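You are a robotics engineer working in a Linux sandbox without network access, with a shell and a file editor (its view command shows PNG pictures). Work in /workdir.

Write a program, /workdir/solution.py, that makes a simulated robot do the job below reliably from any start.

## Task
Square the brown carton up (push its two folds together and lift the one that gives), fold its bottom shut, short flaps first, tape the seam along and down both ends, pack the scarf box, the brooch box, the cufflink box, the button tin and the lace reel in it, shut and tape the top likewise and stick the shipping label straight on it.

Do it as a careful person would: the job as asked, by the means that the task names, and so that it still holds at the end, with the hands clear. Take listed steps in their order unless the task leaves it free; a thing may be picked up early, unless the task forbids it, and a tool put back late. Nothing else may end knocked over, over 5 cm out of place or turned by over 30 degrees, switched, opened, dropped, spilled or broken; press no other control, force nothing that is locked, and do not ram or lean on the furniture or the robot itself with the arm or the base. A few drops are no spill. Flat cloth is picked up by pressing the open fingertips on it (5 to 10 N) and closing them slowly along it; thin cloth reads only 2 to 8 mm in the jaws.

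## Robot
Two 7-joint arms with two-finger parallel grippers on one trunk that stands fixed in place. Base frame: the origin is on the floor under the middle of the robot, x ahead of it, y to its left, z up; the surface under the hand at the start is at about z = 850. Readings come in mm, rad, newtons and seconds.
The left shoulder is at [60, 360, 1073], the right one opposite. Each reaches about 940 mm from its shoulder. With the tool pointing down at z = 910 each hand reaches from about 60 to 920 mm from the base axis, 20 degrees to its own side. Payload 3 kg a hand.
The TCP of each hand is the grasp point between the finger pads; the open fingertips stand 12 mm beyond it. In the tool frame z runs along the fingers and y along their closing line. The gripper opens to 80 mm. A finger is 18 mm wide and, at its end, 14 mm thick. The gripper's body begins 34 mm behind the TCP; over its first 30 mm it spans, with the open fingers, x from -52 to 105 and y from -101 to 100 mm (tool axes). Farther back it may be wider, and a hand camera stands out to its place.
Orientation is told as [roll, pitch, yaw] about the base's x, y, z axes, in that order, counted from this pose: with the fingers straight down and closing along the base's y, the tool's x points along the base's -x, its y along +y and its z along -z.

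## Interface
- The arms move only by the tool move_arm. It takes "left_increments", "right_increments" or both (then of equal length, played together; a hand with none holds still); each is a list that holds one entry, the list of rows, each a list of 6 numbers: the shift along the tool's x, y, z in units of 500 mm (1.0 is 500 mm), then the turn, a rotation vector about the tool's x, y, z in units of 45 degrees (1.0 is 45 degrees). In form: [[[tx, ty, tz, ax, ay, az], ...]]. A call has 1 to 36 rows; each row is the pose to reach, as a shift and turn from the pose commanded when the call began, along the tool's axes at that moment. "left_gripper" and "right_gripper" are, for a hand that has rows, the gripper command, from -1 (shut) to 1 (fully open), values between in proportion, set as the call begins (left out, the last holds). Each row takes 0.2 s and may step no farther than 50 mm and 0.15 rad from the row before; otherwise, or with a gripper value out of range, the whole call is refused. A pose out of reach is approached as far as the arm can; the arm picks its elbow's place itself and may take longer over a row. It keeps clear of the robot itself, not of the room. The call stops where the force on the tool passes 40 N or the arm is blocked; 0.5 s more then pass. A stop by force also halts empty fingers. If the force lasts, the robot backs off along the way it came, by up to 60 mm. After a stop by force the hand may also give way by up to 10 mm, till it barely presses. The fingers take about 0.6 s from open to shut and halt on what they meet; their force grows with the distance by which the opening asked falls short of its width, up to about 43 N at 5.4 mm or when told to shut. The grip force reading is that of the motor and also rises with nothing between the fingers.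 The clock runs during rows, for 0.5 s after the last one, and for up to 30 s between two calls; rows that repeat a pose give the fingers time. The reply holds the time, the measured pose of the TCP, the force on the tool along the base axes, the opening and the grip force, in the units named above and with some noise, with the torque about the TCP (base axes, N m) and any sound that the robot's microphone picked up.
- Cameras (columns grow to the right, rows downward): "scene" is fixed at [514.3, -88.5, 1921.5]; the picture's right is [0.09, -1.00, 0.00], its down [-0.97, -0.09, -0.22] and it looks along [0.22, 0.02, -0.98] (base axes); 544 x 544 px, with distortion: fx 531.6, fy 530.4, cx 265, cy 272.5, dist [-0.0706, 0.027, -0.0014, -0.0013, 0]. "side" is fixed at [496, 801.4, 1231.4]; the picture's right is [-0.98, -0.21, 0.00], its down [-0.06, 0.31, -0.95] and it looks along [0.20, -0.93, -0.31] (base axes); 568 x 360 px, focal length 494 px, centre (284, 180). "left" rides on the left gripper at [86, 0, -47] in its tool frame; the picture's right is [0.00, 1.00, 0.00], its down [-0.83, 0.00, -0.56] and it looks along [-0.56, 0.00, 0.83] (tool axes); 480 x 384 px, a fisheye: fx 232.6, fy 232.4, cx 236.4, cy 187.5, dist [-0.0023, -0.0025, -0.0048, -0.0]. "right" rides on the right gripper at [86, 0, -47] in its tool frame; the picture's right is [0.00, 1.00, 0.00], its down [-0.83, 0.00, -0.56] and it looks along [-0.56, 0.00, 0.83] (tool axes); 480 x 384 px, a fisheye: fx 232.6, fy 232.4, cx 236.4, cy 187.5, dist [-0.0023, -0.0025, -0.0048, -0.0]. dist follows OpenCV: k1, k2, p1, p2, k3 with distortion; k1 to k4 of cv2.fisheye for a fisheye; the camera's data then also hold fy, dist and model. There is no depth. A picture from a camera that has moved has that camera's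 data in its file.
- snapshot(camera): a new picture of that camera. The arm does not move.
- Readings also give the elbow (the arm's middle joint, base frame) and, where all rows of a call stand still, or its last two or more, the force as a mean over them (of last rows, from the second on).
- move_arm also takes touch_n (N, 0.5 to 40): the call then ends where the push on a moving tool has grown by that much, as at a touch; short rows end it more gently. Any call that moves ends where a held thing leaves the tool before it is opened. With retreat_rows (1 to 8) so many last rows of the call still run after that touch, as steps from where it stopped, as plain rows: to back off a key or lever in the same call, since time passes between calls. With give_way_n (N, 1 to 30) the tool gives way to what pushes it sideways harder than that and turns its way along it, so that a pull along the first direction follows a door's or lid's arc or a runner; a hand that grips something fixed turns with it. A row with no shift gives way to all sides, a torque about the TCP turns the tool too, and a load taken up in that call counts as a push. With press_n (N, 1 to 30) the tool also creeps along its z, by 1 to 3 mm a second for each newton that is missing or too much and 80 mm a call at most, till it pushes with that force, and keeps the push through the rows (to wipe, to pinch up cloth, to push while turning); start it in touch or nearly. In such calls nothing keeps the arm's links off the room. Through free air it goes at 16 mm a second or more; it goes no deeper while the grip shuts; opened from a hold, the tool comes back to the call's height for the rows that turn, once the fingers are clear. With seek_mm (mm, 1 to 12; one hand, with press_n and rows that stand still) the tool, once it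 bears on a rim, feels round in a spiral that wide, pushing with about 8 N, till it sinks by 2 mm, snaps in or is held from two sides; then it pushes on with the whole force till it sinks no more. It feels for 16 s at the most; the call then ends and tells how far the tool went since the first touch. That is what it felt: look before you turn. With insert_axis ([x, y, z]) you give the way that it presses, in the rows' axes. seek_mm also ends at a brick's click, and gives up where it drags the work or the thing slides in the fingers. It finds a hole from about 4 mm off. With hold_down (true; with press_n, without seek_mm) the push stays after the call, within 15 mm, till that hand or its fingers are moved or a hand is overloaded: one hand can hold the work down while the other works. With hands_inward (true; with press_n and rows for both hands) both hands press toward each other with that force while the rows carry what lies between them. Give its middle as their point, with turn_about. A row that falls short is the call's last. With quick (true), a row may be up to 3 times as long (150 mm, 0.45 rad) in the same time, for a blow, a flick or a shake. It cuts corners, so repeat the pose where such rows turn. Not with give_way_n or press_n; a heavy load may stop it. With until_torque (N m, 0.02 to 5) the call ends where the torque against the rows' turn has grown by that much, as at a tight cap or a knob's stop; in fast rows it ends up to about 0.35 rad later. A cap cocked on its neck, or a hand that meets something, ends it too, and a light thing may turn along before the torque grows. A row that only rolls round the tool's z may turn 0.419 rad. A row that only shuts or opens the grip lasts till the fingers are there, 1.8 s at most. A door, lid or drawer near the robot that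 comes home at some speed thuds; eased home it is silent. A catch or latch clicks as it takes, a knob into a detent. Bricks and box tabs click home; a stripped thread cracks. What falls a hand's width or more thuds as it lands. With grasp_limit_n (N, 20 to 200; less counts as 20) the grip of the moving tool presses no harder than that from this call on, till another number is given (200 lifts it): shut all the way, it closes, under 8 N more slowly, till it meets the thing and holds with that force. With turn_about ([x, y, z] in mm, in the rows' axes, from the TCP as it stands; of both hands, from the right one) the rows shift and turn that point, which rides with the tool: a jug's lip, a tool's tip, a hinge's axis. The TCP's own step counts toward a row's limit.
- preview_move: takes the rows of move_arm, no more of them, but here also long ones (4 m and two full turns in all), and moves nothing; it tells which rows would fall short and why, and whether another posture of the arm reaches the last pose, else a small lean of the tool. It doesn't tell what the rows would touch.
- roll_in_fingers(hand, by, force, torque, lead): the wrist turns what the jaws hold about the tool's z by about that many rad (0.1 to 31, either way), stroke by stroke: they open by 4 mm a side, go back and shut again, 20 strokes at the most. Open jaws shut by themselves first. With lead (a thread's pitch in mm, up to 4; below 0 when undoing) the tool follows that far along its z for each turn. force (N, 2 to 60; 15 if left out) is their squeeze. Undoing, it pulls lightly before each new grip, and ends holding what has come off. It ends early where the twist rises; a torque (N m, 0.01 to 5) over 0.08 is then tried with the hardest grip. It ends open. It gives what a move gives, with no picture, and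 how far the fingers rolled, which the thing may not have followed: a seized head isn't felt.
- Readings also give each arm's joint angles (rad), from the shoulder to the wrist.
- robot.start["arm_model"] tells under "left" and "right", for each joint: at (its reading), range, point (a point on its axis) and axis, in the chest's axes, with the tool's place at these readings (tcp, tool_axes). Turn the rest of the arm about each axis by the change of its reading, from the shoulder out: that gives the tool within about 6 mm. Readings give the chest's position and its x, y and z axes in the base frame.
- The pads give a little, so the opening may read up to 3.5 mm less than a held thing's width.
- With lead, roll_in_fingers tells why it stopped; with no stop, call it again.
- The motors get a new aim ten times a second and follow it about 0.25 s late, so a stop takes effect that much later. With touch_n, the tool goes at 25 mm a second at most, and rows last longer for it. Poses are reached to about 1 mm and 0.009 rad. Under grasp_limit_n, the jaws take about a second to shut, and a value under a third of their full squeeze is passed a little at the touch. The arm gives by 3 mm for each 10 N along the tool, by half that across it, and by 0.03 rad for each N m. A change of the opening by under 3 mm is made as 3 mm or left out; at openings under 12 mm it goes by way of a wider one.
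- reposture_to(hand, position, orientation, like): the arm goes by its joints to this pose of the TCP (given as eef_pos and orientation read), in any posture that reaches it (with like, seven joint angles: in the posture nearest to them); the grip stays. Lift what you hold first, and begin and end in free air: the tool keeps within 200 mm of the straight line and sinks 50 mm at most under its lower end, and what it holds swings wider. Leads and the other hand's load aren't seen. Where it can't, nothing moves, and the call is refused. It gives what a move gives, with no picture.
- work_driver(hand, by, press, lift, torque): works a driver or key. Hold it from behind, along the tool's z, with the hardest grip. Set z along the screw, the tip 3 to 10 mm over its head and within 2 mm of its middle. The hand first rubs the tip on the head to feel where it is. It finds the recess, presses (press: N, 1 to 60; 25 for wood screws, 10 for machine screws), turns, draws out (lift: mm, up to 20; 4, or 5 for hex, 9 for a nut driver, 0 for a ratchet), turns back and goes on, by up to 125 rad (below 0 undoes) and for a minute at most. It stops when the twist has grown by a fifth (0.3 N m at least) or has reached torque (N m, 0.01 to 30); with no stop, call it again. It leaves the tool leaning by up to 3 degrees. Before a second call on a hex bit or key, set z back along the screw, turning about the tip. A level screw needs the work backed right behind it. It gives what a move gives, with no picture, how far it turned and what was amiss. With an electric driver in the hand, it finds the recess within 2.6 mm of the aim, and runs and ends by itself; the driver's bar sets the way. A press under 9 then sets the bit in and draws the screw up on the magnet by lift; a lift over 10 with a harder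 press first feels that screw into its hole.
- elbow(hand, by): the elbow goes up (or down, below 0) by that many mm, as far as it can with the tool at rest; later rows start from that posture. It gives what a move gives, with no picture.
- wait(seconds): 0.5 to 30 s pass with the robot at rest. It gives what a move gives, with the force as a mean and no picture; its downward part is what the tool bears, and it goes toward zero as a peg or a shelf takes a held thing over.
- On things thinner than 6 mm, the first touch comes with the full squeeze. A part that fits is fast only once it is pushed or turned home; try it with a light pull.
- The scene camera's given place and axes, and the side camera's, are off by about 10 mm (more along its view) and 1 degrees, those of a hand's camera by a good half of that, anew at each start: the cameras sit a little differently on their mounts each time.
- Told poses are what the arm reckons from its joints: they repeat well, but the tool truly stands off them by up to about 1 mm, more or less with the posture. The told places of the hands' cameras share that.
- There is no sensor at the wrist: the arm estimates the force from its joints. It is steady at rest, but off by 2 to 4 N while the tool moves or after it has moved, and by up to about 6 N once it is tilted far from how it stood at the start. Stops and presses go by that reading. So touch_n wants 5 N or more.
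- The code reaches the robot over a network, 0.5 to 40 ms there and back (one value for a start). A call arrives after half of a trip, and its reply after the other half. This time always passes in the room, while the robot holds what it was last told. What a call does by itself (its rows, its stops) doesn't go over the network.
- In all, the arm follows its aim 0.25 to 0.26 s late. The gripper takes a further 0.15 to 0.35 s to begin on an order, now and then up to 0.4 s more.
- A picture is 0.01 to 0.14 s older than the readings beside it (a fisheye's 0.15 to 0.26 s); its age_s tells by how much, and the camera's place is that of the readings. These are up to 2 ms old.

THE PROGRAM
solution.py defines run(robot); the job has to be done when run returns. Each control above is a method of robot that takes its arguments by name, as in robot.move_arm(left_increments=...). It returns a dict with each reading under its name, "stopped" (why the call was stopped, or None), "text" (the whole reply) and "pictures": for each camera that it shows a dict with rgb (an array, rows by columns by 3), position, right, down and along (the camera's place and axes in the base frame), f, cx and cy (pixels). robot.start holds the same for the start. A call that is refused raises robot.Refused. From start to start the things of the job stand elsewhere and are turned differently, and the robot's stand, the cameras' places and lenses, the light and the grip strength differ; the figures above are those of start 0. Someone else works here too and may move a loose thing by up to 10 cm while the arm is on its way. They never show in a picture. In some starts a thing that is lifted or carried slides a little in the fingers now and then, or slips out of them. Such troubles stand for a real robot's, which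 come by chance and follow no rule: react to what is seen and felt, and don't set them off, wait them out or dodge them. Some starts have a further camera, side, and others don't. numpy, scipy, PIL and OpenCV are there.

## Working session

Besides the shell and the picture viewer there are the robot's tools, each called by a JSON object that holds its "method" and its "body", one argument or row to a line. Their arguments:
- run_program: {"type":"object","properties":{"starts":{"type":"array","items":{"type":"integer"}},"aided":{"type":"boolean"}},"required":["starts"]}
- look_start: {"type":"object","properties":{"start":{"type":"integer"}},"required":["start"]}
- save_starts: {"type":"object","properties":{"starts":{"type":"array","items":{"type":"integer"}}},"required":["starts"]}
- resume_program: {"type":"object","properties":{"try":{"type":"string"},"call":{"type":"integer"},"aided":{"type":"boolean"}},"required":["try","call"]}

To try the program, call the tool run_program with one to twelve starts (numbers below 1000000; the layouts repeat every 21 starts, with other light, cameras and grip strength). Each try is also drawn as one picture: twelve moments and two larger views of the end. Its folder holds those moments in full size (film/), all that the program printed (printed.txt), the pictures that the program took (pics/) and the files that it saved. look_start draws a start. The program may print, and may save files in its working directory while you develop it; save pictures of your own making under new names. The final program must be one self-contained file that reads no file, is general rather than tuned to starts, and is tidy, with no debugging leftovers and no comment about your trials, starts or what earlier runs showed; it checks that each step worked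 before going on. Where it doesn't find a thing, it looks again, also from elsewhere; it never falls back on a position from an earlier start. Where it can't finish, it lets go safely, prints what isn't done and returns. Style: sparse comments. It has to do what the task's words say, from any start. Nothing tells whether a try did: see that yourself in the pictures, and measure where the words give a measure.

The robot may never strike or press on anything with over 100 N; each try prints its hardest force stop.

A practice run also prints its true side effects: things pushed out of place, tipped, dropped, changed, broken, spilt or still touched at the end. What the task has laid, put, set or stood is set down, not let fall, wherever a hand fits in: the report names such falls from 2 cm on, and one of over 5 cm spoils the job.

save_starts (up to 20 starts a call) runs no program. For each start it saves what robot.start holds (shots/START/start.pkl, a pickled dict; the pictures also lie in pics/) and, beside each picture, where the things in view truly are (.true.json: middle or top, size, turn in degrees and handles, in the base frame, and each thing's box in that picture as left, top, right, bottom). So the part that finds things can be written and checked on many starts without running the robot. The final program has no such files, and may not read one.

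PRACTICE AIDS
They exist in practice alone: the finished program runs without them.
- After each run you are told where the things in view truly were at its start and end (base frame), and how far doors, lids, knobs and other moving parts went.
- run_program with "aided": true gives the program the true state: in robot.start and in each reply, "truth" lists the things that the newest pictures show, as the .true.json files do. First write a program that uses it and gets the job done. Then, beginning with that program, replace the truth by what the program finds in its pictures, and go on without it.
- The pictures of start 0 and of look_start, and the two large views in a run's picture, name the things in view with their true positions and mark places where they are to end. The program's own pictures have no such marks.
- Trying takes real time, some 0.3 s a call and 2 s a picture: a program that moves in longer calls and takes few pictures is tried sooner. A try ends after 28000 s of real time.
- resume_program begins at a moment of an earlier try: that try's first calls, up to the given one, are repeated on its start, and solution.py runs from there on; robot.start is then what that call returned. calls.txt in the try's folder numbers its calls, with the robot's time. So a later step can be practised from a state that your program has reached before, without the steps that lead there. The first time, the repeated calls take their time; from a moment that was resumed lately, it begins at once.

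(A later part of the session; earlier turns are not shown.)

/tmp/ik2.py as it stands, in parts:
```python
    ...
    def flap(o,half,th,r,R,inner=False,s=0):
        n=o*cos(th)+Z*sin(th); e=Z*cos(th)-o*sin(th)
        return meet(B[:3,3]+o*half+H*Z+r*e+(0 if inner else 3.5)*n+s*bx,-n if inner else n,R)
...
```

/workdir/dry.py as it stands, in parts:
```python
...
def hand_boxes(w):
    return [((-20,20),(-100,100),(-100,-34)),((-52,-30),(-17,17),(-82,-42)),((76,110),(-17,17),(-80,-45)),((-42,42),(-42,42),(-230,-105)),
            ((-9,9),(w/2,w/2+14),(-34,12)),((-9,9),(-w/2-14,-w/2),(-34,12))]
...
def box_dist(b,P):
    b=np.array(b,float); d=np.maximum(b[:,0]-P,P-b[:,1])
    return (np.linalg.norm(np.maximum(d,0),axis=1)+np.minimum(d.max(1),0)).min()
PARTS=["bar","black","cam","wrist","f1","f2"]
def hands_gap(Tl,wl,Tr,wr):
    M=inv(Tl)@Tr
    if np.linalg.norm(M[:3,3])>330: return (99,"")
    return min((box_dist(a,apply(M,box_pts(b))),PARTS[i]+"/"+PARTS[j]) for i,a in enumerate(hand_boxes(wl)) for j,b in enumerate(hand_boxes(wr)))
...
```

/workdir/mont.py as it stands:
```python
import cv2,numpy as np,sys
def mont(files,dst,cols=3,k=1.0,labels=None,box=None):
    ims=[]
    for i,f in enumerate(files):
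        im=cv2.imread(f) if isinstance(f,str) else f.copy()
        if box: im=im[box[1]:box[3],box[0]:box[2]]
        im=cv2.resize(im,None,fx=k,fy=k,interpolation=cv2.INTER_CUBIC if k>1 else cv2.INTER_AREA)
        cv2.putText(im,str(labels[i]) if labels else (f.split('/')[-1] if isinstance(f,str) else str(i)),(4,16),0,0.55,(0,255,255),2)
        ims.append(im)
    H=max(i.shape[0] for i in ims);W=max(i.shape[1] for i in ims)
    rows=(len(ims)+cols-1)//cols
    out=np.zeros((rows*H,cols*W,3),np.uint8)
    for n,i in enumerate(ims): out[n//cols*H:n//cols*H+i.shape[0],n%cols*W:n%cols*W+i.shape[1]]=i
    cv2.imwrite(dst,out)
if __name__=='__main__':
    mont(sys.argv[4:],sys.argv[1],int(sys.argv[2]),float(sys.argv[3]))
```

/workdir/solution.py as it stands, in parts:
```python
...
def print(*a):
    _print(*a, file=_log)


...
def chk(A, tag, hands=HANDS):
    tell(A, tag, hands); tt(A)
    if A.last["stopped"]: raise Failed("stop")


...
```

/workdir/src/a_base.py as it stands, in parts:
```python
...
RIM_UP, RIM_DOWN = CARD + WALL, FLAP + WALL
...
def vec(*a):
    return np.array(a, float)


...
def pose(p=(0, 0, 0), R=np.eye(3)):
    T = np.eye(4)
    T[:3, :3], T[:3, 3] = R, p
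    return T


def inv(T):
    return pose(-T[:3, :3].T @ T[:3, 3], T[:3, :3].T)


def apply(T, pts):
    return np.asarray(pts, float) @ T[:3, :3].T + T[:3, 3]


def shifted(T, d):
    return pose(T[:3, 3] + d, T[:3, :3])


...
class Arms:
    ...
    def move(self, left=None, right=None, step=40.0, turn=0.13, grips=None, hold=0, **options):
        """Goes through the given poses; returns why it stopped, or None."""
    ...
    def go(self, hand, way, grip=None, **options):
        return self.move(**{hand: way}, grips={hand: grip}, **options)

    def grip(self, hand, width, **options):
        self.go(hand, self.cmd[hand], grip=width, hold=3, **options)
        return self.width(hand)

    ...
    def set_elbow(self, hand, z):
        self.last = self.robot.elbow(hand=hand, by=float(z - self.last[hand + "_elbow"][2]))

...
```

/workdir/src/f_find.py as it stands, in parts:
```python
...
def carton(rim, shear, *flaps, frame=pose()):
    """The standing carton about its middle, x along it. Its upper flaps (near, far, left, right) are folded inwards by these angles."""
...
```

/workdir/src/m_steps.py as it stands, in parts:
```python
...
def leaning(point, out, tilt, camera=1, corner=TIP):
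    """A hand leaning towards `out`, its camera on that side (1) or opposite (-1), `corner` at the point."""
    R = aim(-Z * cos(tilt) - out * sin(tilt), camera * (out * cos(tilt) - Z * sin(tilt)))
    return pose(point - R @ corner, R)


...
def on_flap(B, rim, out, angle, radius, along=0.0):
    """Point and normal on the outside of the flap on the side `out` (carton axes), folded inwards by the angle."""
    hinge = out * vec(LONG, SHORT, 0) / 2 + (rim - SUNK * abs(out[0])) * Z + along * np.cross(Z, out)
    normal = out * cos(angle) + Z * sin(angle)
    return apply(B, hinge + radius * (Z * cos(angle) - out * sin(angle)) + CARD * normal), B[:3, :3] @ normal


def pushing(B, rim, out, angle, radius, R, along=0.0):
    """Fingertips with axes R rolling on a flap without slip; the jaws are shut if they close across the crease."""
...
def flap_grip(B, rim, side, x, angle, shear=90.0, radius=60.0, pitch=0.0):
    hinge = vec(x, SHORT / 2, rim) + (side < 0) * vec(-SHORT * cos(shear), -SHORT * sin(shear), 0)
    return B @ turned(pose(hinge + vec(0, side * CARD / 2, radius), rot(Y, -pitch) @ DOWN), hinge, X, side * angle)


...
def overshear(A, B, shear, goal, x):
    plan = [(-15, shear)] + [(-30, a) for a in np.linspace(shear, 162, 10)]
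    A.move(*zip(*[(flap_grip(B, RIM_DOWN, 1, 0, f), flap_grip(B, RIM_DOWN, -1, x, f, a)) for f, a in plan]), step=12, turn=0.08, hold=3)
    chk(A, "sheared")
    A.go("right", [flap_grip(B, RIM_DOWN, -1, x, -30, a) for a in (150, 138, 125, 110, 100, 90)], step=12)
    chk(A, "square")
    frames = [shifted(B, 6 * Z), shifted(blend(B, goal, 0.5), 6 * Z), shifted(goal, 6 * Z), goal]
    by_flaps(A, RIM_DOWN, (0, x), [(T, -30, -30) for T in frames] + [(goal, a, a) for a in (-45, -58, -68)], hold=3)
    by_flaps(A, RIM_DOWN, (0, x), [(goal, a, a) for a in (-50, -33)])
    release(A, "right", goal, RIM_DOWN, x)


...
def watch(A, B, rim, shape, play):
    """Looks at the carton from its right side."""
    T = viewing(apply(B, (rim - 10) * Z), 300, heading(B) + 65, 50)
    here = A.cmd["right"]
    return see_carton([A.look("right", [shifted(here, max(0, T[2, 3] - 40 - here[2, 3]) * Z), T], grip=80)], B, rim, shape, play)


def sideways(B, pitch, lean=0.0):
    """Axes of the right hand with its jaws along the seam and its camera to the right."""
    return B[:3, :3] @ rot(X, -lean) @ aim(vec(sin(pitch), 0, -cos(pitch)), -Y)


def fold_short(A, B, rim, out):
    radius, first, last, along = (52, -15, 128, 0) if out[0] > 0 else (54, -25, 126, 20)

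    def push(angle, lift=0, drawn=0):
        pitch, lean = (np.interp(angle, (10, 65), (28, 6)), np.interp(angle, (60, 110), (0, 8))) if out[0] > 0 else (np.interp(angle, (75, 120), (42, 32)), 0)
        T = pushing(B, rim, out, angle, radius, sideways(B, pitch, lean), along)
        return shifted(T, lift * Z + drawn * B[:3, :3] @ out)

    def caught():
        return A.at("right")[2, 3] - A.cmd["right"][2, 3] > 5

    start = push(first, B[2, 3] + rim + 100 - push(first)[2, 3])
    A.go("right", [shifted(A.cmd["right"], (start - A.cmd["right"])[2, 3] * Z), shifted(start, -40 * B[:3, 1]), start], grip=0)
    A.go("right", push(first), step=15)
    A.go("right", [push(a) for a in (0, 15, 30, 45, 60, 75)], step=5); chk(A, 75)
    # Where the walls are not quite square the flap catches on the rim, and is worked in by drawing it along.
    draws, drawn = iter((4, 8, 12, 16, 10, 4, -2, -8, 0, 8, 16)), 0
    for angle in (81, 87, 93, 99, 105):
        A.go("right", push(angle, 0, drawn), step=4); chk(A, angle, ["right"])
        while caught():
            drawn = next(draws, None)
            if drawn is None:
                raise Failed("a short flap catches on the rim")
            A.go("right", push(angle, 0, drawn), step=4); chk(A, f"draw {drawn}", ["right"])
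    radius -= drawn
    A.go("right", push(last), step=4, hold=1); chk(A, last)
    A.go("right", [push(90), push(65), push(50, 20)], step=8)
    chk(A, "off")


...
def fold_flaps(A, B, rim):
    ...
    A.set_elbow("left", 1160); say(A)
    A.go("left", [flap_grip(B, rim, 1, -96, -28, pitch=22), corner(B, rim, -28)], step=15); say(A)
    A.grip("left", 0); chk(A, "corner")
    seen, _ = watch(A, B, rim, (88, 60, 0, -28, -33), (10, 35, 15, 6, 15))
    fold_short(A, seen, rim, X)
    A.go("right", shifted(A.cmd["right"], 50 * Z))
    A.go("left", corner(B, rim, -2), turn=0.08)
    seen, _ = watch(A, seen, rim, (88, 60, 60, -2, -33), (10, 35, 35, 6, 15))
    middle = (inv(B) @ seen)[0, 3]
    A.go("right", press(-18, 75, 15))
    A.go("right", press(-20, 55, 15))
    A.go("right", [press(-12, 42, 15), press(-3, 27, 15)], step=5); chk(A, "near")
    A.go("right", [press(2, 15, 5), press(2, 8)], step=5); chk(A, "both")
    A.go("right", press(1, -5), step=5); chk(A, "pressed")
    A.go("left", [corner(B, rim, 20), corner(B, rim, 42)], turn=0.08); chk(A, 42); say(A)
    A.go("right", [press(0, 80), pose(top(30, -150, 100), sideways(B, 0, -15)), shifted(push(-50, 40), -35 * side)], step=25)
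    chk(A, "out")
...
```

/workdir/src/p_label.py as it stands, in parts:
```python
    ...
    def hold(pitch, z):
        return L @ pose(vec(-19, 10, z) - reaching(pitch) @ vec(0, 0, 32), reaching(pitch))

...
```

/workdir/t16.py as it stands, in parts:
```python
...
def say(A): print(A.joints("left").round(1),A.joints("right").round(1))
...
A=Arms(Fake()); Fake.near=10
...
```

```bash
cd /workdir && cat dry.py; cat src/n_tape.py src/o_pack.py src/p_label.py
```

```text
"""exec after dev.py: a kinematics-only robot."""
import traceback
def hand_boxes(w):
    return [((-20,20),(-100,100),(-100,-34)),((-52,-30),(-17,17),(-82,-42)),((76,110),(-17,17),(-80,-45)),((-42,42),(-42,42),(-230,-105)),
            ((-9,9),(w/2,w/2+14),(-34,12)),((-9,9),(-w/2-14,-w/2),(-34,12))]
def box_pts(b):
    g=[np.linspace(lo,hi,max(2,int((hi-lo)/12)+1)) for lo,hi in b]
    return np.stack(np.meshgrid(*g),-1).reshape(-1,3)
def box_dist(b,P):
    b=np.array(b,float); d=np.maximum(b[:,0]-P,P-b[:,1])
    return (np.linalg.norm(np.maximum(d,0),axis=1)+np.minimum(d.max(1),0)).min()
PARTS=["bar","black","cam","wrist","f1","f2"]
def hands_gap(Tl,wl,Tr,wr):
    M=inv(Tl)@Tr
    if np.linalg.norm(M[:3,3])>330: return (99,"")
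    return min((box_dist(a,apply(M,box_pts(b))),PARTS[i]+"/"+PARTS[j]) for i,a in enumerate(hand_boxes(wl)) for j,b in enumerate(hand_boxes(wr)))
class Fake:
    class Refused(Exception): pass
    near = 22
    def __init__(s, q=None):
        s.q = {h: np.array(S0[h+"_joint angles"]) if not q else np.array(q[i], float) for i, h in enumerate(HANDS)}
        s.T = {h: CH[h].forward(s.q[h])[0] for h in HANDS}
        s.w = {h: 80.0 for h in HANDS}; s.clock = 0; s.calls = 0
        s.start = dict(S0); s.start.update(s.reply())
    def reply(s):
        r = {"clock": s.clock, "stopped": None, "text": ""}
        for h in HANDS:
            r[h+"_eef_pos"] = s.T[h][:3,3].tolist(); r[h+"_orientation"] = Rotation.from_matrix(s.T[h][:3,:3] @ DOWN).as_euler("xyz").tolist()
            r[h+"_force"] = [0,0,0]; r[h+"_torque"] = [0,0,0]; r[h+"_grip_width"] = s.w[h]; r[h+"_joint angles"] = s.q[h].tolist(); r[h+"_elbow"] = elbow(h, s.q[h]).tolist()
        return r
    def where(s):
        return [f"{f.name}:{f.lineno}:{f.line[:60]}" for f in traceback.extract_stack() if f.filename.endswith('.py') and 'a_base' not in f.filename and 'dry' not in f.filename and f.name!='mv' and f.name!='<lambda>'][-1]
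    def move_arm(s, **k):
        s.calls += 1
        path = {h: [s.T[h]] for h in HANDS}; qs = {h: [s.q[h]] for h in HANDS}
        for h in HANDS:
            if h+"_increments" not in k: continue
            T0 = s.T[h]; worst = 0; q4 = 9; lim = (9, 0)
            rows = k[h+"_increments"][0]
            for r in rows:
                s.T[h] = T0 @ pose(np.array(r[:3])*500, Rotation.from_rotvec(np.array(r[3:])*math.pi/4).as_matrix())
                path[h].append(s.T[h])
                s.q[h], e = CH[h].solve(s.T[h], s.q[h], margin=0.02); worst = max(worst, e); q4 = min(q4, s.q[h][3]); qs[h].append(s.q[h])
                m = np.minimum(s.q[h]-CH[h].low, CH[h].high-s.q[h]); m[3] = 9; lim = min(lim, (m.min(), m.argmin()+1))
            if h+"_gripper" in k: s.w[h] = max(3.4, 40*(k[h+"_gripper"]+1))
            if worst > 2 or q4 < 0.62 or lim[0] < 0.06: print(f"  !! {h} miss {worst:.0f} q4 {q4:.2f} j{lim[1]} {lim[0]:.2f}", s.T[h][:3,3].round(), s.q[h].round(1), s.where())
        n = len(rows)
        g = min(hands_gap(path["left"][min(i, len(path["left"])-1)], s.w["left"], path["right"][min(i, len(path["right"])-1)], s.w["right"]) for i in range(n, 0, -2))
        if g[0] < s.near: print(f"  ~~ hands {g[0]:.0f} {g[1]}", s.where())
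        if s.near > 0:
            from types import SimpleNamespace as NS
            g = min((*arms_gap(NS(q={h: qs[h][min(i, len(qs[h])-1)] for h in HANDS}, T={h: path[h][min(i, len(qs[h])-1)] for h in HANDS}, w=s.w, gun=s.gun)), i, n) for i in range(n, 0, -3))
            if g[0] < s.near: print(f"  ~~ arms {g[0]:.0f} {g[1]} row {g[2]}/{g[3]}", s.where())
        s.clock += 0.2*len(rows)+0.5
        return s.reply()
    def reposture_to(s, hand, position, orientation, like=None):
        s.T[hand] = pose(position, Rotation.from_euler("xyz", orientation).as_matrix() @ DOWN)
        s.q[hand], e = CH[hand].solve(s.T[hand], like if like is not None else s.q[hand], rounds=200)
        if e > 2: print("  !! reposture", hand, round(e), s.where())
        s.clock += 3
        return s.reply()
    def elbow(s, hand, by):
        goal = elbow(hand, s.q[hand])[2] + by
        for _ in range(200):
            q = s.q[hand]; T, P, Ax = CH[hand].forward(q)
            n = np.linalg.svd(np.vstack([np.cross(Ax, T[:3, 3] - P).T, 300 * Ax.T]))[2][-1] * 0.03
            n = min((n, -n), key=lambda n: abs(elbow(hand, q + n)[2] - goal))
            s.q[hand] = CH[hand].solve(s.T[hand], q + n, margin=0.02)[0]
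            if abs(elbow(hand, s.q[hand])[2] - goal) < 6: break
        return s.reply()
    def wait(s, seconds): s.clock += seconds; return s.reply()
def tell(*a, **k): pass
tt = see = keep = gun_truth = chk = rl = tell
def say(*a): pass
def arm_balls(h, q):
    T, P, Ax = CH[h].forward(q); z = T[:3, 2]; out = []
    def cap(a, b, r, name): out.extend((a + (b - a) * t, r, name) for t in np.linspace(0, 1, max(2, int(np.linalg.norm(b - a) / 30) + 1)))
    w = P[5]; fore = unit(Ax[4] * np.sign(np.dot(Ax[4], w - P[3])))
    cap(P[1], P[3], 65, "upper"); cap(P[3] - 60 * Ax[3], P[3] + 60 * Ax[3], 65, "elbow"); cap(w - 380 * fore, w - 200 * fore, 58, "fore")
    s = PADDLE * Ax[5]
    cap(w - 200 * fore + 65 * s, w + 90 * s, 38, "paddle"); cap(w, w + 75 * s, 55, "j6")
    cap(w, T[:3, 3] - 210 * z, 48, "link6"); cap(T[:3, 3] - 250 * z, T[:3, 3] - 140 * z, 48, "j7")
    return out
def hand_cloud(T, w, gun):
    P = np.vstack([box_pts(b) for b in hand_boxes(w)])
    if gun:
        G = np.vstack([box_pts(b) for b in (((-153, -33), (-27, -5), (-17, 17)), ((-19, 91), (-47, 62), (-29, 29)), ((91, 154), (-59, 10), (-29, 29)))])
        P = np.vstack([P, apply(inv(HANDLE), G)])
    return apply(T, P)
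def arms_gap(s):
    balls = {h: arm_balls(h, s.q[h]) for h in HANDS}; best = (99, "")
    for h, o in (HANDS, HANDS[::-1]):
        cloud = hand_cloud(s.T[o], s.w[o], o == "right" and s.gun)
        C = np.array([b[0] for b in balls[o]]); Rr = np.array([b[1] for b in balls[o]])
        for c, r, n in balls[h]:
            best = min(best, (np.linalg.norm(cloud - c, axis=1).min() - r, f"{h} {n}/hand"))
            d = np.linalg.norm(C - c, axis=1) - r - Rr
            best = min(best, (d.min(), f"{h} {n}/{balls[o][d.argmin()][2]}"))
    if s.gun:
        M = inv(s.T["left"]); cloud = apply(M, hand_cloud(s.T["right"], 22, True))
        best = min(best, *[(box_dist(b, cloud), "left " + n + "/gun") for b, n in zip(hand_boxes(s.w["left"]), PARTS)])
    return best
PADDLE = -1; Fake.gun = False

def use(f): exec(compile(open(f).read(), f, 'exec'), globals())
def cam_pose(target, dist, az, el, roll=0):
    d = vec(cos(el)*cos(az), cos(el)*sin(az), -sin(el)); c = target - d*dist; h = vec(cos(az), sin(az), 0)
    side = rot(d, roll) @ np.cross(Z, h); z = rot(side, 34.1) @ d; R = aim(z, rot(side, 90) @ z)
    return pose(c - R @ vec(86, 0, -47), R)


# The tape gun's frame lies at its middle, x from the handle to the roller, z along the roll's axis.
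# It is held with the handle's end resting under the hand's camera, so that its weight can't turn it in the jaws.
DRAG = pose(vec(-48, -16, 23), DOWN)
HANDLE = pose(vec(-48, -16, -1), rot(Y, -20.5) @ DOWN)
ROLLER = vec(139.5, -47, 0)


def gun_way(G):
    """From the gun's place out to where the hand has room for a deep grip."""
    return [G, shifted(G, vec(-46, 4, 0)), shifted(G, vec(-46, 66, 0))]


def drag_gun(A, way):
    A.go("right", way[0] @ DRAG, step=15, hold=1)
    A.grip("right", 0)
    A.go("right", [shifted(G @ DRAG, Z) for G in way[1:]], step=10, hold=1)
    A.grip("right", 45)


def take_gun(A, G):
    A.ready("right", viewing(apply(G, -20 * X), 380, heading(G), 60))
    G, score = find_gun([A.look("right", viewing(apply(G, -20 * X), 250, heading(G), 58), grip=80)], apply(G, 36 * X)[:2], 130)
    note("red tape gun", G, score)
    G2, score = find_gun([A.look("right", shifted(G @ DRAG, 47 * Z), grip=45)], apply(G, 36 * X)[:2], 130)
    note("red tape gun", G2, score)
    way = gun_way(G)
    drag_gun(A, way)
    A.go("right", [shifted(way[-1] @ HANDLE, 12 * Z), way[-1] @ HANDLE], step=5, turn=0.08, hold=1)
    A.grip("right", 0); chk(A, "gripped", ["right"])
    A.go("right", shifted(way[-1] @ HANDLE, 30 * Z), step=8)
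    return G


def put_gun(A, G):
    way = gun_way(G)[::-1]
    here, over = A.cmd["right"], shifted(way[0] @ HANDLE, 120 * Z)
    A.go("right", [shifted(blend(here, over, 0.5), vec(0, -40, 70)), over, shifted(way[0] @ HANDLE, 15 * Z)], step=30, turn=0.11)
    A.go("right", way[0] @ HANDLE, step=4, hold=1); chk(A, "down", ["right"])
    A.grip("right", 45)
    A.go("right", shifted(way[0] @ HANDLE, 15 * Z), step=8)
    drag_gun(A, way)
    A.go("right", shifted(G @ DRAG, 100 * Z), step=20)


def rolling(B, x, z, slope):
    """The hand that holds the roller at x, z of the carton, the gun's handle raised by the slope."""
    R = np.column_stack([X * cos(slope) - Z * sin(slope), X * sin(slope) + Z * cos(slope), -Y])
    return B @ pose(vec(x, 0, z) - R @ ROLLER, R) @ HANDLE


def roller_at(A, B):
    return apply(inv(B) @ A.at("right") @ inv(HANDLE), ROLLER)


def tape_seam(A, B, top, low=35):
    ahead, side = B[:3, 0], B[:3, 1]

    def aside(z):
        return leaning(apply(B, vec(-10, 64, top + z)), side, 38, corner=vec(9, 0, 12))

    here, over = A.cmd["right"], rolling(B, END + 40, top + 40, 80)
    A.go("right", [shifted(here, vec(-60, 0, 200)), shifted(blend(here, over, 0.5), vec(-40, -60, 150)), shifted(over, vec(-30, -80, 0)), over], step=25, turn=0.1)
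    A.go("left", shifted(A.cmd["left"], -3.5 * Z), step=4)
    A.go("right", rolling(B, END + 30, top - 54, 85), step=15); rl(A, B, top, "free")
    A.go("right", rolling(B, END + 5, top - 54, 85), step=4, hold=1); rl(A, B, top, "wall")
    wall = roller_at(A, B)[0] - 10.5
    A.go("right", rolling(B, wall, top - 54, 85), step=4); rl(A, B, top, "wall")
    A.go("right", rolling(B, wall, top - 30, 85), step=4); rl(A, B, top, "up")
    A.go("right", rolling(B, wall, top - 3, 82), step=4); rl(A, B, top, "up")
    A.go("right", [rolling(B, wall - 1, top + 5, 78), rolling(B, wall - 7, top + 8.5, 74)], step=3); rl(A, B, top, "edge")
    A.go("right", rolling(B, 25, top + 8.5, 65), step=7); rl(A, B, top, "mid")
    here = A.cmd["left"]
    upright = leaning(apply(B, vec(-115, 130, top + 35)), unit(side / 2 - ahead), 22)
    A.go("left", [shifted(here, 20 * Z - 20 * ahead), shifted(here, 30 * Z - 30 * ahead + 60 * side), upright,
                  shifted(aside(30), 50 * side), aside(20)], step=20, grip=80)
    A.go("left", aside(-7), step=5); rl(A, B, top, "aside")
    A.go("right", [rolling(B, -40, top + 8, 58), rolling(B, 8 - END, top + 7, low + 11)], step=7); rl(A, B, top, "end")
    A.go("right", [rolling(B, -END - 8, top + 8, low + 6), rolling(B, -END - 14, top, low + 2), rolling(B, -END - 13, top - 8, low)], step=4); rl(A, B, top, "edge")
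    A.go("right", rolling(B, -END - 6, top - 8, low), step=3, hold=1); rl(A, B, top, "wall")
    wall = roller_at(A, B)[0] + 8
    A.go("right", [rolling(B, wall, top - 8, low), rolling(B, wall, top - 30, low)], step=4); rl(A, B, top, "down")
    A.go("right", rolling(B, wall, top - 54, low), step=4, hold=1); rl(A, B, top, "down")
    A.go("right", [rolling(B, wall - 20, top - 56, low), shifted(rolling(B, wall - 55, top - 20, 45), -80 * side)], step=10); rl(A, B, top, "off")
    A.go("right", shifted(rolling(B, -END - 50, top + 60, 60), -200 * side), step=25)
    A.go("left", aside(60), step=15)


def pinch(P, clear):
    """Both hands with their fingertips at the long walls, on the y axis of the frame P."""
    return [P @ pose(out * (SHORT / 2 + CARD + clear) - 9 * X - R @ vec(9, 0, 12), R)
            for out in (Y, -Y) for R in [aim(-out * cos(15) + X * sin(15), -X)]]


def quarter_turn(A, first, last, corners):
    """Rolls the pinched carton by 90 degrees, its corners (in the pinch frame) clear of the table."""
    A.move(*pinch(first, -5), step=4, hold=1); chk(A, "pinch")
    way = []
    for t in np.linspace(0, 1, 11):
        P = blend(first, last, t)
        way.append(shifted(P, (apply(first, corners)[:, 2].min() + 15 - apply(P, corners)[:, 2].min()) * Z))
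    A.move(*zip(*[pinch(P, -5) for P in way]), step=15, turn=0.1); chk(A, "turned")
    A.move(*pinch(last, -5), step=5, hold=1); chk(A, "down")
    A.move(*pinch(last, 15), step=7)


def turn_over(A, B, goal):
    tall = RIM_DOWN + CARD
    corners = np.array([(x, 0, z) for x in (-END, END) for z in (-tall / 2, tall / 2)])
    stands = [B @ pose(tall / 2 * Z), goal @ pose(END * Z, rot(Y, 90)), goal @ pose(tall / 2 * Z, rot(Y, 180))]
    holds = [pose(vec(-30, 0, 50)), pose(vec(-35, 0, 12), rot(Y, -90))]
    first = stands[0] @ holds[0]
    over = pinch(shifted(first, 90 * Z), 50)
    for hand, T in zip(HANDS, over):
        A.ready(hand, shifted(T, vec(-40, 0, 1170 - T[2, 3])))
    A.move(*zip(over, pinch(first, 15)), step=25, grips={"left": 20, "right": 20}); chk(A, "near")
    for i, hold in enumerate(holds):
        if i:
            A.move(*zip(*[pinch(blend(stands[1] @ holds[0], stands[1] @ hold, t), 15) for t in (0.25, 0.5, 0.75, 1)]), turn=0.12)
        quarter_turn(A, stands[i] @ hold, stands[i + 1] @ hold, apply(inv(hold), corners))
    A.move(*pinch(shifted(stands[2] @ holds[1], 170 * Z), 70), step=25); chk(A, "off")


# The hand only fits into the carton's middle, so the things are stacked there:
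# size, colour, place across the carton, height of what it rests on, lean of the hand, grip off the middle, gap at release.
THINGS = {
    "scarf box": ((110, 50, 28), (68, 134, 125), -14, 3.5, 29.5, 12, 12),
    "brooch box": ((50, 45, 26), (212, 113, 138), -43, 31.5, 31, -4, 4),
    "cufflink box": ((55, 40, 30), (57, 66, 104), 14, 31.5, 13, 12, 9),
    "button tin": ((52, 52, 30), (212, 166, 54), -43, 57.5, 26, 0, 3),
    "lace reel": ((52, 52, 30), (220, 207, 183), 14, 61.5, 5, 0, 3),
}


def wound(T):
    """How far the left wrist is turned from the middle of its range."""
    return wrap(heading(T) - 120)


def swing(start, goal, count=4):
    """Poses from start to goal whose camera does not pass the end of the wrist's range."""
    yaw = wound(goal) - wound(start)
    unwound = pose(goal[:3, 3], rot(Z, -yaw) @ goal[:3, :3])
    way = [(blend(start, unwound, t), t) for t in np.linspace(0, 1, count + 1)[1:]]
    return [pose(T[:3, 3], rot(Z, yaw * t) @ T[:3, :3]) for T, t in way]


def holding(name):
    """The hand in the frame of a thing, which lies at the middle of its top, x along its length."""
    size, _, _, _, lean, off, _ = THINGS[name]
    return leaning(vec(off, 0, -16 - 3 * (size[0] == size[1])), -X, lean, -1)


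def reach_for(A, name, T):
    """Of the ways to grip a thing, one that the arm reaches well."""
    size = THINGS[name][0]
    turns = range(0, 360, 90 if size[0] == size[1] else 180)
    for roll in (0, 6, 12, 20, 28):
        options = []
        for turn in turns:
            grip = T @ pose(R=rot(Z, turn)) @ holding(name)
            along = T[:3, :3] @ rot(Z, turn) @ X
            grip = turned(grip, grip[:3, 3], along, -roll * np.sign(along[1]))
            q, miss = A.chain["left"].solve(shifted(grip, 40 * Z), (0, 0.6, 0, 1.6, 0, 1.2, math.radians(wound(grip) - 50)), 0.25, held=[0])
            if miss < 1:
                options.append((abs(wound(grip) - 100) - 1500 * min(q[3], 0.85), len(options), grip))
        if options:
            return min(options)[2]
    raise Failed(f"the {name} is out of reach")


def pack(A, B, name, T):
    size, _, y, base, _, _, drop = THINGS[name]
    home = vec(630, 220, B[2, 3] + 225)
    grip = reach_for(A, name, T)
    back, out = pose(home, A.cmd["left"][:3, :3]), pose(home, grip[:3, :3])
    T, score, share = find_thing([A.look("left", [back, *swing(back, out), shifted(grip, 70 * Z)], grip=80)], name, T[:2, 3], 120)
    note(name, T, score, 0, share)
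    grip = reach_for(A, name, T)
    A.go("left", shifted(grip, 45 * Z), grip=size[1] + 22)
    A.go("left", grip, step=15, hold=1)
    A.grip("left", 0, grasp_limit_n=20); chk(A, name, ["left"])
    place = B @ pose(vec(0, y, base + size[2] + drop), rot(Z, -90)) @ holding(name)
    above = shifted(place, (home[2] - place[2, 3]) * Z)
    A.go("left", [shifted(grip, 60 * Z), out, *swing(out, pose(home, place[:3, :3])), above]); keep(A, "left")
    A.go("left", shifted(place, 25 * Z), step=20)
    A.go("left", place, step=6, hold=1); chk(A, "down")
    A.grip("left", size[1] + 14)
    A.go("left", [shifted(place, 30 * Z), above], step=20, hold=2); keep(A, "left")
    return place @ inv(holding(name))


def reaching(pitch):
    """Axes of the right hand with its fingers forward and down, one jaw above the other."""
    return aim(vec(cos(pitch), 0, -sin(pitch)), -Y)


def reach_out(A, high, work):
    """Takes a posture whose wrist bends up and down, since it is nearly straight at the work."""
    A.ready("right", high, A.chain["right"].solve(work, (0, 0.6, 0, 1.6, -1.57, 0.3, 0.3), held=[4])[0])


def take_label(A, L):
    grip = pose(vec(-39, 10, 5) - reaching(40) @ TIP, reaching(40))
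    reach_out(A, shifted(L @ grip, vec(-130, 0, 220)), L @ grip)
    L, score = find_label([A.look("right", shifted(L @ grip, vec(-70, 0, 120)), grip=80)], L[:2, 3], 130)
    note("shipping label", L, score, 90)
    T = L @ grip
    A.go("right", [shifted(T, vec(-70, 0, 120)), shifted(T, vec(-30, 0, 10))], grip=44)
    A.go("right", T, step=10, hold=1)
    A.grip("right", 0); chk(A, "label", ["right"]); keep(A, "right")
    A.go("right", [shifted(T, vec(-10, 0, 20)), shifted(T, vec(-20, 0, 60))], step=6)
    A.go("right", shifted(T, vec(-60, 0, 150)), step=15); keep(A, "right")


def stick_label(A, B):
    L = B @ pose(vec(-5, -27, RIM_UP + 1.6))

    def hold(pitch, z):
        return L @ pose(vec(-19, 10, z) - reaching(pitch) @ vec(0, 0, 32), reaching(pitch))

    def dab(x, z):
        return L @ pose(vec(x, 0, z + 10.5), DOWN)

    reach_out(A, shifted(hold(30, 100), vec(0, -100, 90)), hold(30, 100))
    A.go("right", hold(30, 100), step=25); keep(A, "right")
    A.go("right", [hold(30, 70), hold(32, 45), hold(40, 22)], step=6)
    A.go("right", [hold(50, 3), hold(50, -4), hold(50, 1)], step=3)
    A.grip("right", 14)
    here = A.cmd["right"]
    A.go("right", [shifted(here, -d * here[:3, 2]) for d in (10, 20, 30, 90)], step=10)
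    A.ready("right", dab(-45, 190))
    A.go("right", dab(-45, 30), grip=30)
    for x in (-45, 0, 45):
        A.go("right", [dab(x, 8), dab(x, -4)], step=6, hold=1); chk(A, x, ["right"])
        A.go("right", dab(x, 8))
    A.go("right", dab(0, 100))
```

```bash
cd /workdir
cat > t20.py <<'E'
exec(open('dev.py').read()); exec(open('dry.py').read())
NAMES=['nearW','nearF','farW','farF','leftW','leftF','rightW','rightF']
def clear(T,w,rim,shape,skip=()):
    out=[]
    for b,n in zip(hand_boxes(w),PARTS):
        g=[np.linspace(lo,hi,max(2,int((hi-lo)/3)+1)) if n!='wrist' else np.linspace(lo,hi,6) for lo,hi in b]
        P=apply(T,np.stack(np.meshgrid(*g),-1).reshape(-1,3))
        for (F,h),m in zip(carton(rim,*shape)[1],NAMES):
            if (n[0]=='f' and m in skip): continue
            out.append((round(box_dist([(-a,a) for a in h],apply(inv(F),P))),n+'/'+m))
    return [f'{n} {d}' for d,n in sorted(out) if d<9]
B=pose(); rim=RIM_DOWN
def show(out,rows,hx,hp,other):
    for ang,r,d,pitch,lean,la in rows:
        T=pushing(B,rim,out,ang,r,sideways(B,pitch,lean),out[0]*(75-d))
        L=flap_grip(B,rim,1,hx,la,pitch=hp)
        shape=(90,ang,other,la,-33) if out[0]<0 else (90,other,ang,la,-33)
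        g=hands_gap(L,3.4,T,0)
        print(ang,(T[:3,3]-rim*Z).round(),clear(T,0,rim,shape,['nearF' if out[0]<0 else 'farF']),round(g[0]),g[1],clear(L,3.4,rim,shape,['leftF']))
if __name__=='__main__':
    print('far')
    show(X,[(-15,60,37,28,20,-2),(15,60,37,26,20,-2),(45,60,37,14,20,-2),(65,60,37,6,20,-2),(90,60,37,6,20,-2),(100,58,37,6,18,-10),(112,54,37,6,11,-28),(128,50,37,6,6,-38)],-85,0,0)
    print('near')
    show(-X,[(-25,66,37,42,20,-3),(15,66,37,42,20,-3),(45,62,37,42,20,-2),(65,60,37,42,20,2),(90,57,37,42,20,2),(100,56,37,38,18,-10),(112,54,37,30,11,-28),(126,50,37,20,6,-38)],45,0,60)
E
python3 t20.py
```

```text
far
-15 [139.  44.  83.] [] 37 black/bar []
15 [102.  44.  84.] [] 1 black/bar []
45 [71. 43. 65.] [] -8 black/bar []
65 [57. 43. 43.] ['bar/leftF 2', 'black/leftF 3'] -7 black/bar []
90 [49. 43. 12.] ['bar/leftF -2', 'black/leftF 5'] 2 black/bar []
100 [51. 41.  2.] ['black/leftF -2', 'bar/leftF 2'] 9 bar/bar []
112 [56. 40. -6.] ['black/leftF -2'] 27 bar/bar []
128 [ 64.  39. -13.] ['black/leftF -2'] 43 f2/bar []
near
-25 [-165.   38.   67.] [] 49 cam/bar []
15 [-111.   38.   74.] [] 7 cam/bar []
45 [-77.  38.  52.] ['black/leftF -1'] -12 cam/bar []
65 [-67.  44.  36.] ['bar/leftF -2', 'black/leftF 2', 'f2/leftF 8'] -13 cam/bar []
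90 [-65.  44.  17.] ['bar/leftF -2', 'black/leftF 2'] -13 cam/bar []
100 [-64.  44.   9.] ['black/leftF -2', 'bar/leftF 2'] -14 cam/bar []
112 [-65.  41.   1.] ['black/leftF -2'] 18 cam/wrist []
126 [-70.  40.  -6.] ['black/leftF -2'] 33 bar/bar []
```

```bash
cd /workdir && cat > t21.py <<'E'
__name__='x'; exec(open('t20.py').read())
print('far')
show(X,[(-15,60,37,28,-20,-2),(15,60,37,26,-20,-2),(45,60,37,14,-20,-2),(65,60,37,6,-20,-2),(90,60,37,6,-20,-2),(100,58,37,6,-16,-10),(112,54,37,6,-9,-28),(128,50,37,6,-3,-38)],-85,0,0)
print('near')
show(-X,[(-25,66,37,42,-20,-3),(15,66,37,42,-20,-3),(45,62,37,42,-20,-2),(65,60,37,42,-20,2),(90,57,37,42,-20,2),(100,56,37,38,-16,-10),(112,54,37,30,-9,-28),(126,50,37,20,-3,-38)],45,0,60)
E
python3 t21.py
```

```text
far
-15 [139.  32.  83.] [] 46 black/bar []
15 [102.  32.  84.] [] 24 black/bar []
45 [71. 33. 65.] [] 15 bar/bar []
65 [57. 33. 43.] [] 12 bar/bar []
90 [49. 33. 12.] ['cam/rightF 0'] 4 bar/bar []
100 [51. 35.  2.] ['cam/rightF 1'] 12 bar/bar []
112 [56. 36. -5.] ['cam/rightF 7'] 36 bar/bar []
128 [ 64.  37. -13.] [] 51 bar/bar []
near
-25 [-165.   38.   67.] [] 67 cam/bar []
15 [-111.   38.   74.] [] 40 cam/bar []
45 [-77.  38.  52.] [] 25 cam/bar []
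65 [-67.  32.  36.] ['black/leftF -1', 'cam/rightF 7'] 21 cam/black []
90 [-65.  32.  17.] ['cam/rightF -2', 'black/leftF -1', 'cam/rightW 1', 'cam/nearF 3', 'cam/nearW 6'] 32 cam/black []
100 [-64.  33.   9.] ['cam/rightF -2', 'cam/rightW 3', 'black/leftF 6', 'cam/nearF 6'] 32 bar/bar []
112 [-65.  35.   1.] ['cam/rightF 5'] 38 bar/bar []
126 [-70.  37.  -6.] [] 37 bar/bar []
```

```bash
cd /workdir && python3 - <<'E'
s=open('src/m_steps.py').read()
a=s.index('def fold_short'); b=s.index('    middle = (inv(B) @ seen)[0, 3]')
new='''# A push on a short flap skews the open tube and turns the flap towards the held wall. So it is pushed close to that wall,
# whose upright flap guides it in. Columns: angle, radius, pitch and lean of the hand, angle of the guiding flap.
FAR = np.array([(-15, 62, 28, -18, -5), (25, 62, 22, -18, -5), (65, 60, 6, -18, -1), (90, 58, 6, -16, -1),
                (104, 56, 6, -14, -3), (114, 54, 6, -8, -25), (128, 50, 6, -2, -38)])
NEAR = np.array([(-25, 64, 42, -8, -3), (30, 64, 42, -8, -2), (65, 60, 42, -8, 2), (90, 57, 42, -8, 2),
                 (104, 56, 40, -7, 0), (114, 54, 32, -4, -22), (128, 50, 22, 0, -34)])


def corner(B, rim, angle):
    return flap_grip(B, rim, 1, -102, angle, pitch=47)


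def fold_short(A, B, rim, out, hold):
    table, along = (FAR, 37) if out[0] > 0 else (NEAR, -24)

    def both(angles):
        rows = [(a, *(np.interp(a, table[:, 0], column) for column in table.T[1:])) for a in angles]
        return ([hold(guide) for *_, guide in rows],
                [pushing(B, rim, out, a, radius, sideways(B, pitch, lean), along) for a, radius, pitch, lean, _ in rows])

    (guide,), (first,) = both(table[:1, 0])
    start = shifted(first, (B[2, 3] + rim + 110 - first[2, 3]) * Z)
    A.go("right", [shifted(A.cmd["right"], (start - A.cmd["right"])[2, 3] * Z), shifted(start, -70 * B[:3, 1])], grip=0)
    A.move(guide, [start, first], step=20, turn=0.1)
    for a in ((0, 15), (30,), (45,), (60,), (75,), (85,), (95,), (104,), (114,), (128,)):
        A.move(*both(a), step=5, turn=0.08); chk(A, a[-1])
    A.move(hold(-26), both((114,))[1] + [shifted(both((100,))[1][0], 12 * Z), shifted(both((70,))[1][0], 30 * Z)], step=8)
    chk(A, "off")
    A.go("right", [shifted(A.cmd["right"], 45 * Z), pose(apply(B, vec(20, -130, rim + 120)), sideways(B, 20))])


def regrip(A, way):
    A.grip("left", 40)
    A.go("left", way, step=20); say(A)
    A.grip("left", 0); chk(A, "regrip", ["left"])


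def fold_flaps(A, B, rim):
    ahead, side = B[:3, 0], B[:3, 1]

    def top(x, y, z):
        return apply(B, vec(x, y, rim + z))

    def press(x, z, pitch=0):
        return pose(top(x + middle, -60, z + 12), sideways(B, pitch, 5))

    def push(angle, lift=0):
        return shifted(pushing(B, rim, -Y, angle, 55, sideways(B, 0, -45), 40), lift * Z)

    def astride(angle, lift=0):
        point = on_flap(B, rim, Y, angle, 52, 85)[0] - 23 * side + lift * Z
        return leaning(point, -ahead, 38, corner=vec(9, 0, 12))

    def beyond(angle):
        return flap_grip(B, rim, 1, 50, angle, pitch=8)

    to_corner = [flap_grip(B, rim, 1, -96, -26, pitch=22), corner(B, rim, -26)]
    A.go("right", [shifted(A.cmd["right"], 40 * Z), pose(top(20, -150, 130), sideways(B, 20))])
    A.set_elbow("left", 1160); say(A)
    regrip(A, to_corner)
    fold_short(A, B, rim, X, functools.partial(corner, B, rim))
    regrip(A, [to_corner[0], beyond(-26)])
    fold_short(A, B, rim, -X, beyond)
    regrip(A, to_corner)
    A.go("left", corner(B, rim, -2), turn=0.08)
    seen, _ = watch(A, B, rim, (88, 60, 60, -2, -33), (10, 35, 35, 6, 15))
'''
s=s[:a]+new+s[b:]
s=s.replace('np.linspace(shear, 162, 10)','np.linspace(shear, 144, 9)').replace('for a in (150, 138, 125, 110, 100, 90)','for a in (135, 125, 110, 100, 90)')
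open('src/m_steps.py','w').write(s)
E
cat > t21.py <<'E'
__name__='x'; exec(open('t20.py').read())
print('far')
show(X,[(a,r,38,p,l,g) for a,r,p,l,g in FAR],-102,47,0)
print('near')
show(-X,[(a,r,51,p,l,g) for a,r,p,l,g in NEAR],50,8,60)
E
python3 t21.py; python3 t16.py 1 551 -543 2>&1 | cut -c1-220; python3 t16.py 2 585 -426 | cut -c1-220
```

```text
far
-15 [140.  32.  85.] [] 107 black/bar ['f2/nearF -1']
25 [90. 32. 82.] [] 69 black/bar ['f2/nearF -1']
65 [57. 33. 43.] [] 47 f2/bar ['f2/nearF -1', 'f1/nearF 7']
90 [51. 33. 12.] ['black/leftF 4', 'cam/rightF 5'] 39 f2/bar ['f2/nearF -1', 'f1/nearF 7']
104 [53. 34. -1.] ['cam/rightF 1', 'black/leftF 2'] 42 f2/bar ['f2/nearF -1']
114 [57. 36. -7.] ['cam/rightF 7'] 55 f2/bar []
128 [ 64.  37. -13.] ['black/leftF 8'] 63 f2/bar []
near
-25 [-165.   24.   65.] [] 65 cam/bar []
30 [-92.  24.  65.] [] 30 cam/bar []
65 [-67.  21.  37.] ['black/leftF 3'] 18 cam/black []
90 [-65.  21.  18.] ['cam/rightF 0', 'black/leftF 3'] 25 cam/bar []
104 [-65.  22.   7.] ['cam/rightF -2', 'black/leftF 4'] 28 cam/bar []
114 [-67.  23.   0.] ['cam/rightF 0'] 37 bar/bar []
128 [-71.  24.  -7.] ['cam/rightF 6'] 40 bar/bar []
[700.   -83.15 -90.  ] [676.   -53.15 -11.  ]
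== open_carton 6.9 1
== shut_bottom 102.49999999999999 33
[-0.6  1.3  1.6  1.5 -0.9  1.3  0.7] [ 0.   0.   0.3  1.9 -0.2  0.9 -1. ]
[-1.1  0.9  1.6  2.3 -1.9  0.6  1.7] [ 0.   0.   0.3  1.9 -0.2  0.9 -1. ]
[-0.5  1.2  1.5  1.3 -0.9  1.2  0.6] [ 0.   0.1  0.3  1.9 -0.2  0.9 -0.9]
[-1.1  0.7  1.6  2.2 -1.8  0.4  1.8] [-0.3  0.1  0.6  1.9 -0.3  0.9 -0.9]
  ~~ hands 9 black/bar fold_flaps:241:A.go("left", [corner(B, rim, 20), corner(B, rim, 42)], turn=
[-0.3  0.4  1.3  2.1 -1.6  1.3  1.2] [-0.2  0.5  0.7  1.6 -0.4  1.2 -0.8]
== tape_bottom 201.59999999999997 88
== turn_up 301.5 129
== fill 359.00000000000017 150
== shut_top 463.50000000000017 195
[-0.6  1.3  1.5  1.5 -0.8  1.2  0.6] [-0.2  0.1  0.5  2.  -0.3  0.7 -0.9]
[-1.   0.8  1.4  2.2 -2.1  0.4  2. ] [-0.2  0.1  0.5  2.  -0.3  0.7 -0.9]
  !! left miss 0 q4 2.23 j7 0.02 [ 597.   78. 1001.] [-1.   1.1  1.4  2.2 -2.3  0.4  2.1] fold_short:194:A.move(*both(a), step=5, turn=0.08); chk(A, a[-1])
[-0.5  1.2  1.4  1.4 -0.9  1.1  0.6] [-0.2  0.1  0.5  2.  -0.4  0.7 -0.8]
  !! left miss 0 q4 1.54 j7 0.02 [ 596.   67. 1008.] [-0.9  0.7  1.4  2.2 -2.1  0.4  2.1] regrip:202:A.go("left", way, step=20); say(A)
[-0.9  0.7  1.4  2.2 -2.1  0.4  2.1] [-0.7  0.2  1.1  2.  -0.5  0.8 -0.7]
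  !! left miss 0 q4 2.22 j7 0.02 [ 596.   67. 1008.] [-0.9  0.7  1.4  2.2 -2.1  0.4  2.1] regrip:203:A.grip("left", 0); chk(A, "regrip", ["left"])
  ~~ hands 9 black/bar fold_flaps:241:A.go("left", [corner(B, rim, 20), corner(B, rim, 42)], turn=
[-0.2  0.5  1.1  2.1 -1.7  1.3  1.3] [-0.3  0.7  0.9  1.7 -0.6  1.2 -0.6]
== tape_top 576.8000000000004 256
== label 677.4000000000003 298
[720. -15. -90.] [700. -40. -11.]
== open_carton 6.9 1
== shut_bottom 99.09999999999998 33
[-0.6  1.3  1.6  1.4 -0.8  1.3  0.6] [ 0.   0.1  0.3  1.8 -0.2  0.9 -1. ]
[-1.1  0.9  1.6  2.2 -1.8  0.5  1.6] [ 0.   0.1  0.3  1.8 -0.2  0.9 -1. ]
[-0.4  1.2  1.5  1.2 -0.9  1.3  0.6] [-0.   0.2  0.4  1.8 -0.3  0.9 -0.9]
  ~~ arms 6 left j6/hand row 12/12 fold_short:194:A.move(*both(a), step=5, turn=0.08); chk(A, a[-1])
  ~~ arms 6 left j6/hand row 2/5 fold_short:194:A.move(*both(a), step=5, turn=0.08); chk(A, a[-1])
[-1.   0.7  1.5  2.2 -1.8  0.3  1.7] [-0.3  0.2  0.6  1.8 -0.3  0.9 -0.9]
  ~~ hands 9 black/bar fold_flaps:241:A.go("left", [corner(B, rim, 20), corner(B, rim, 42)], turn=
[-0.4  0.4  1.2  2.  -1.6  1.2  1.1] [-0.1  0.6  0.6  1.5 -0.4  1.3 -0.8]
== tape_bottom 198.19999999999996 88
== turn_up 297.69999999999993 129
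== fill 355.6000000000001 150
== shut_top 483.5 199
[-0.6  1.3  1.5  1.4 -0.8  1.2  0.5] [-0.2  0.2  0.5  1.9 -0.4  0.8 -0.9]
[-0.9  0.8  1.3  2.2 -2.1  0.3  2. ] [-0.2  0.2  0.5  1.9 -0.4  0.8 -0.9]
  !! left miss 0 q4 2.16 j7 0.02 [ 621.   91. 1001.] [-1.   1.   1.4  2.2 -2.3  0.3  2.1] fold_short:194:A.move(*both(a), step=5, turn=0.08); chk(A, a[-1])
[-0.4  1.2  1.3  1.3 -0.8  1.1  0.5] [-0.2  0.2  0.6  1.9 -0.4  0.8 -0.8]
  ~~ arms 8 left j6/hand row 12/12 fold_short:194:A.move(*both(a), step=5, turn=0.08); chk(A, a[-1])
  ~~ arms 9 left j6/hand row 2/5 fold_short:194:A.move(*both(a), step=5, turn=0.08); chk(A, a[-1])
  !! left miss 0 q4 1.45 j7 0.03 [ 620.   80. 1008.] [-0.9  0.7  1.3  2.1 -2.1  0.3  2. ] regrip:202:A.go("left", way, step=20); say(A)
[-0.9  0.7  1.3  2.1 -2.1  0.3  2. ] [-0.5  0.3  0.8  1.9 -0.5  0.8 -0.7]
  !! left miss 0 q4 2.15 j7 0.03 [ 620.   80. 1008.] [-0.9  0.7  1.3  2.1 -2.1  0.3  2. ] regrip:203:A.grip("left", 0); chk(A, "regrip", ["left"])
  ~~ hands 9 black/bar fold_flaps:241:A.go("left", [corner(B, rim, 20), corner(B, rim, 42)], turn=
[-0.2  0.5  1.   2.1 -1.7  1.2  1.3] [-0.2  0.7  0.8  1.6 -0.6  1.2 -0.7]
== tape_top 596.8 260
== label 696.9999999999998 302
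```

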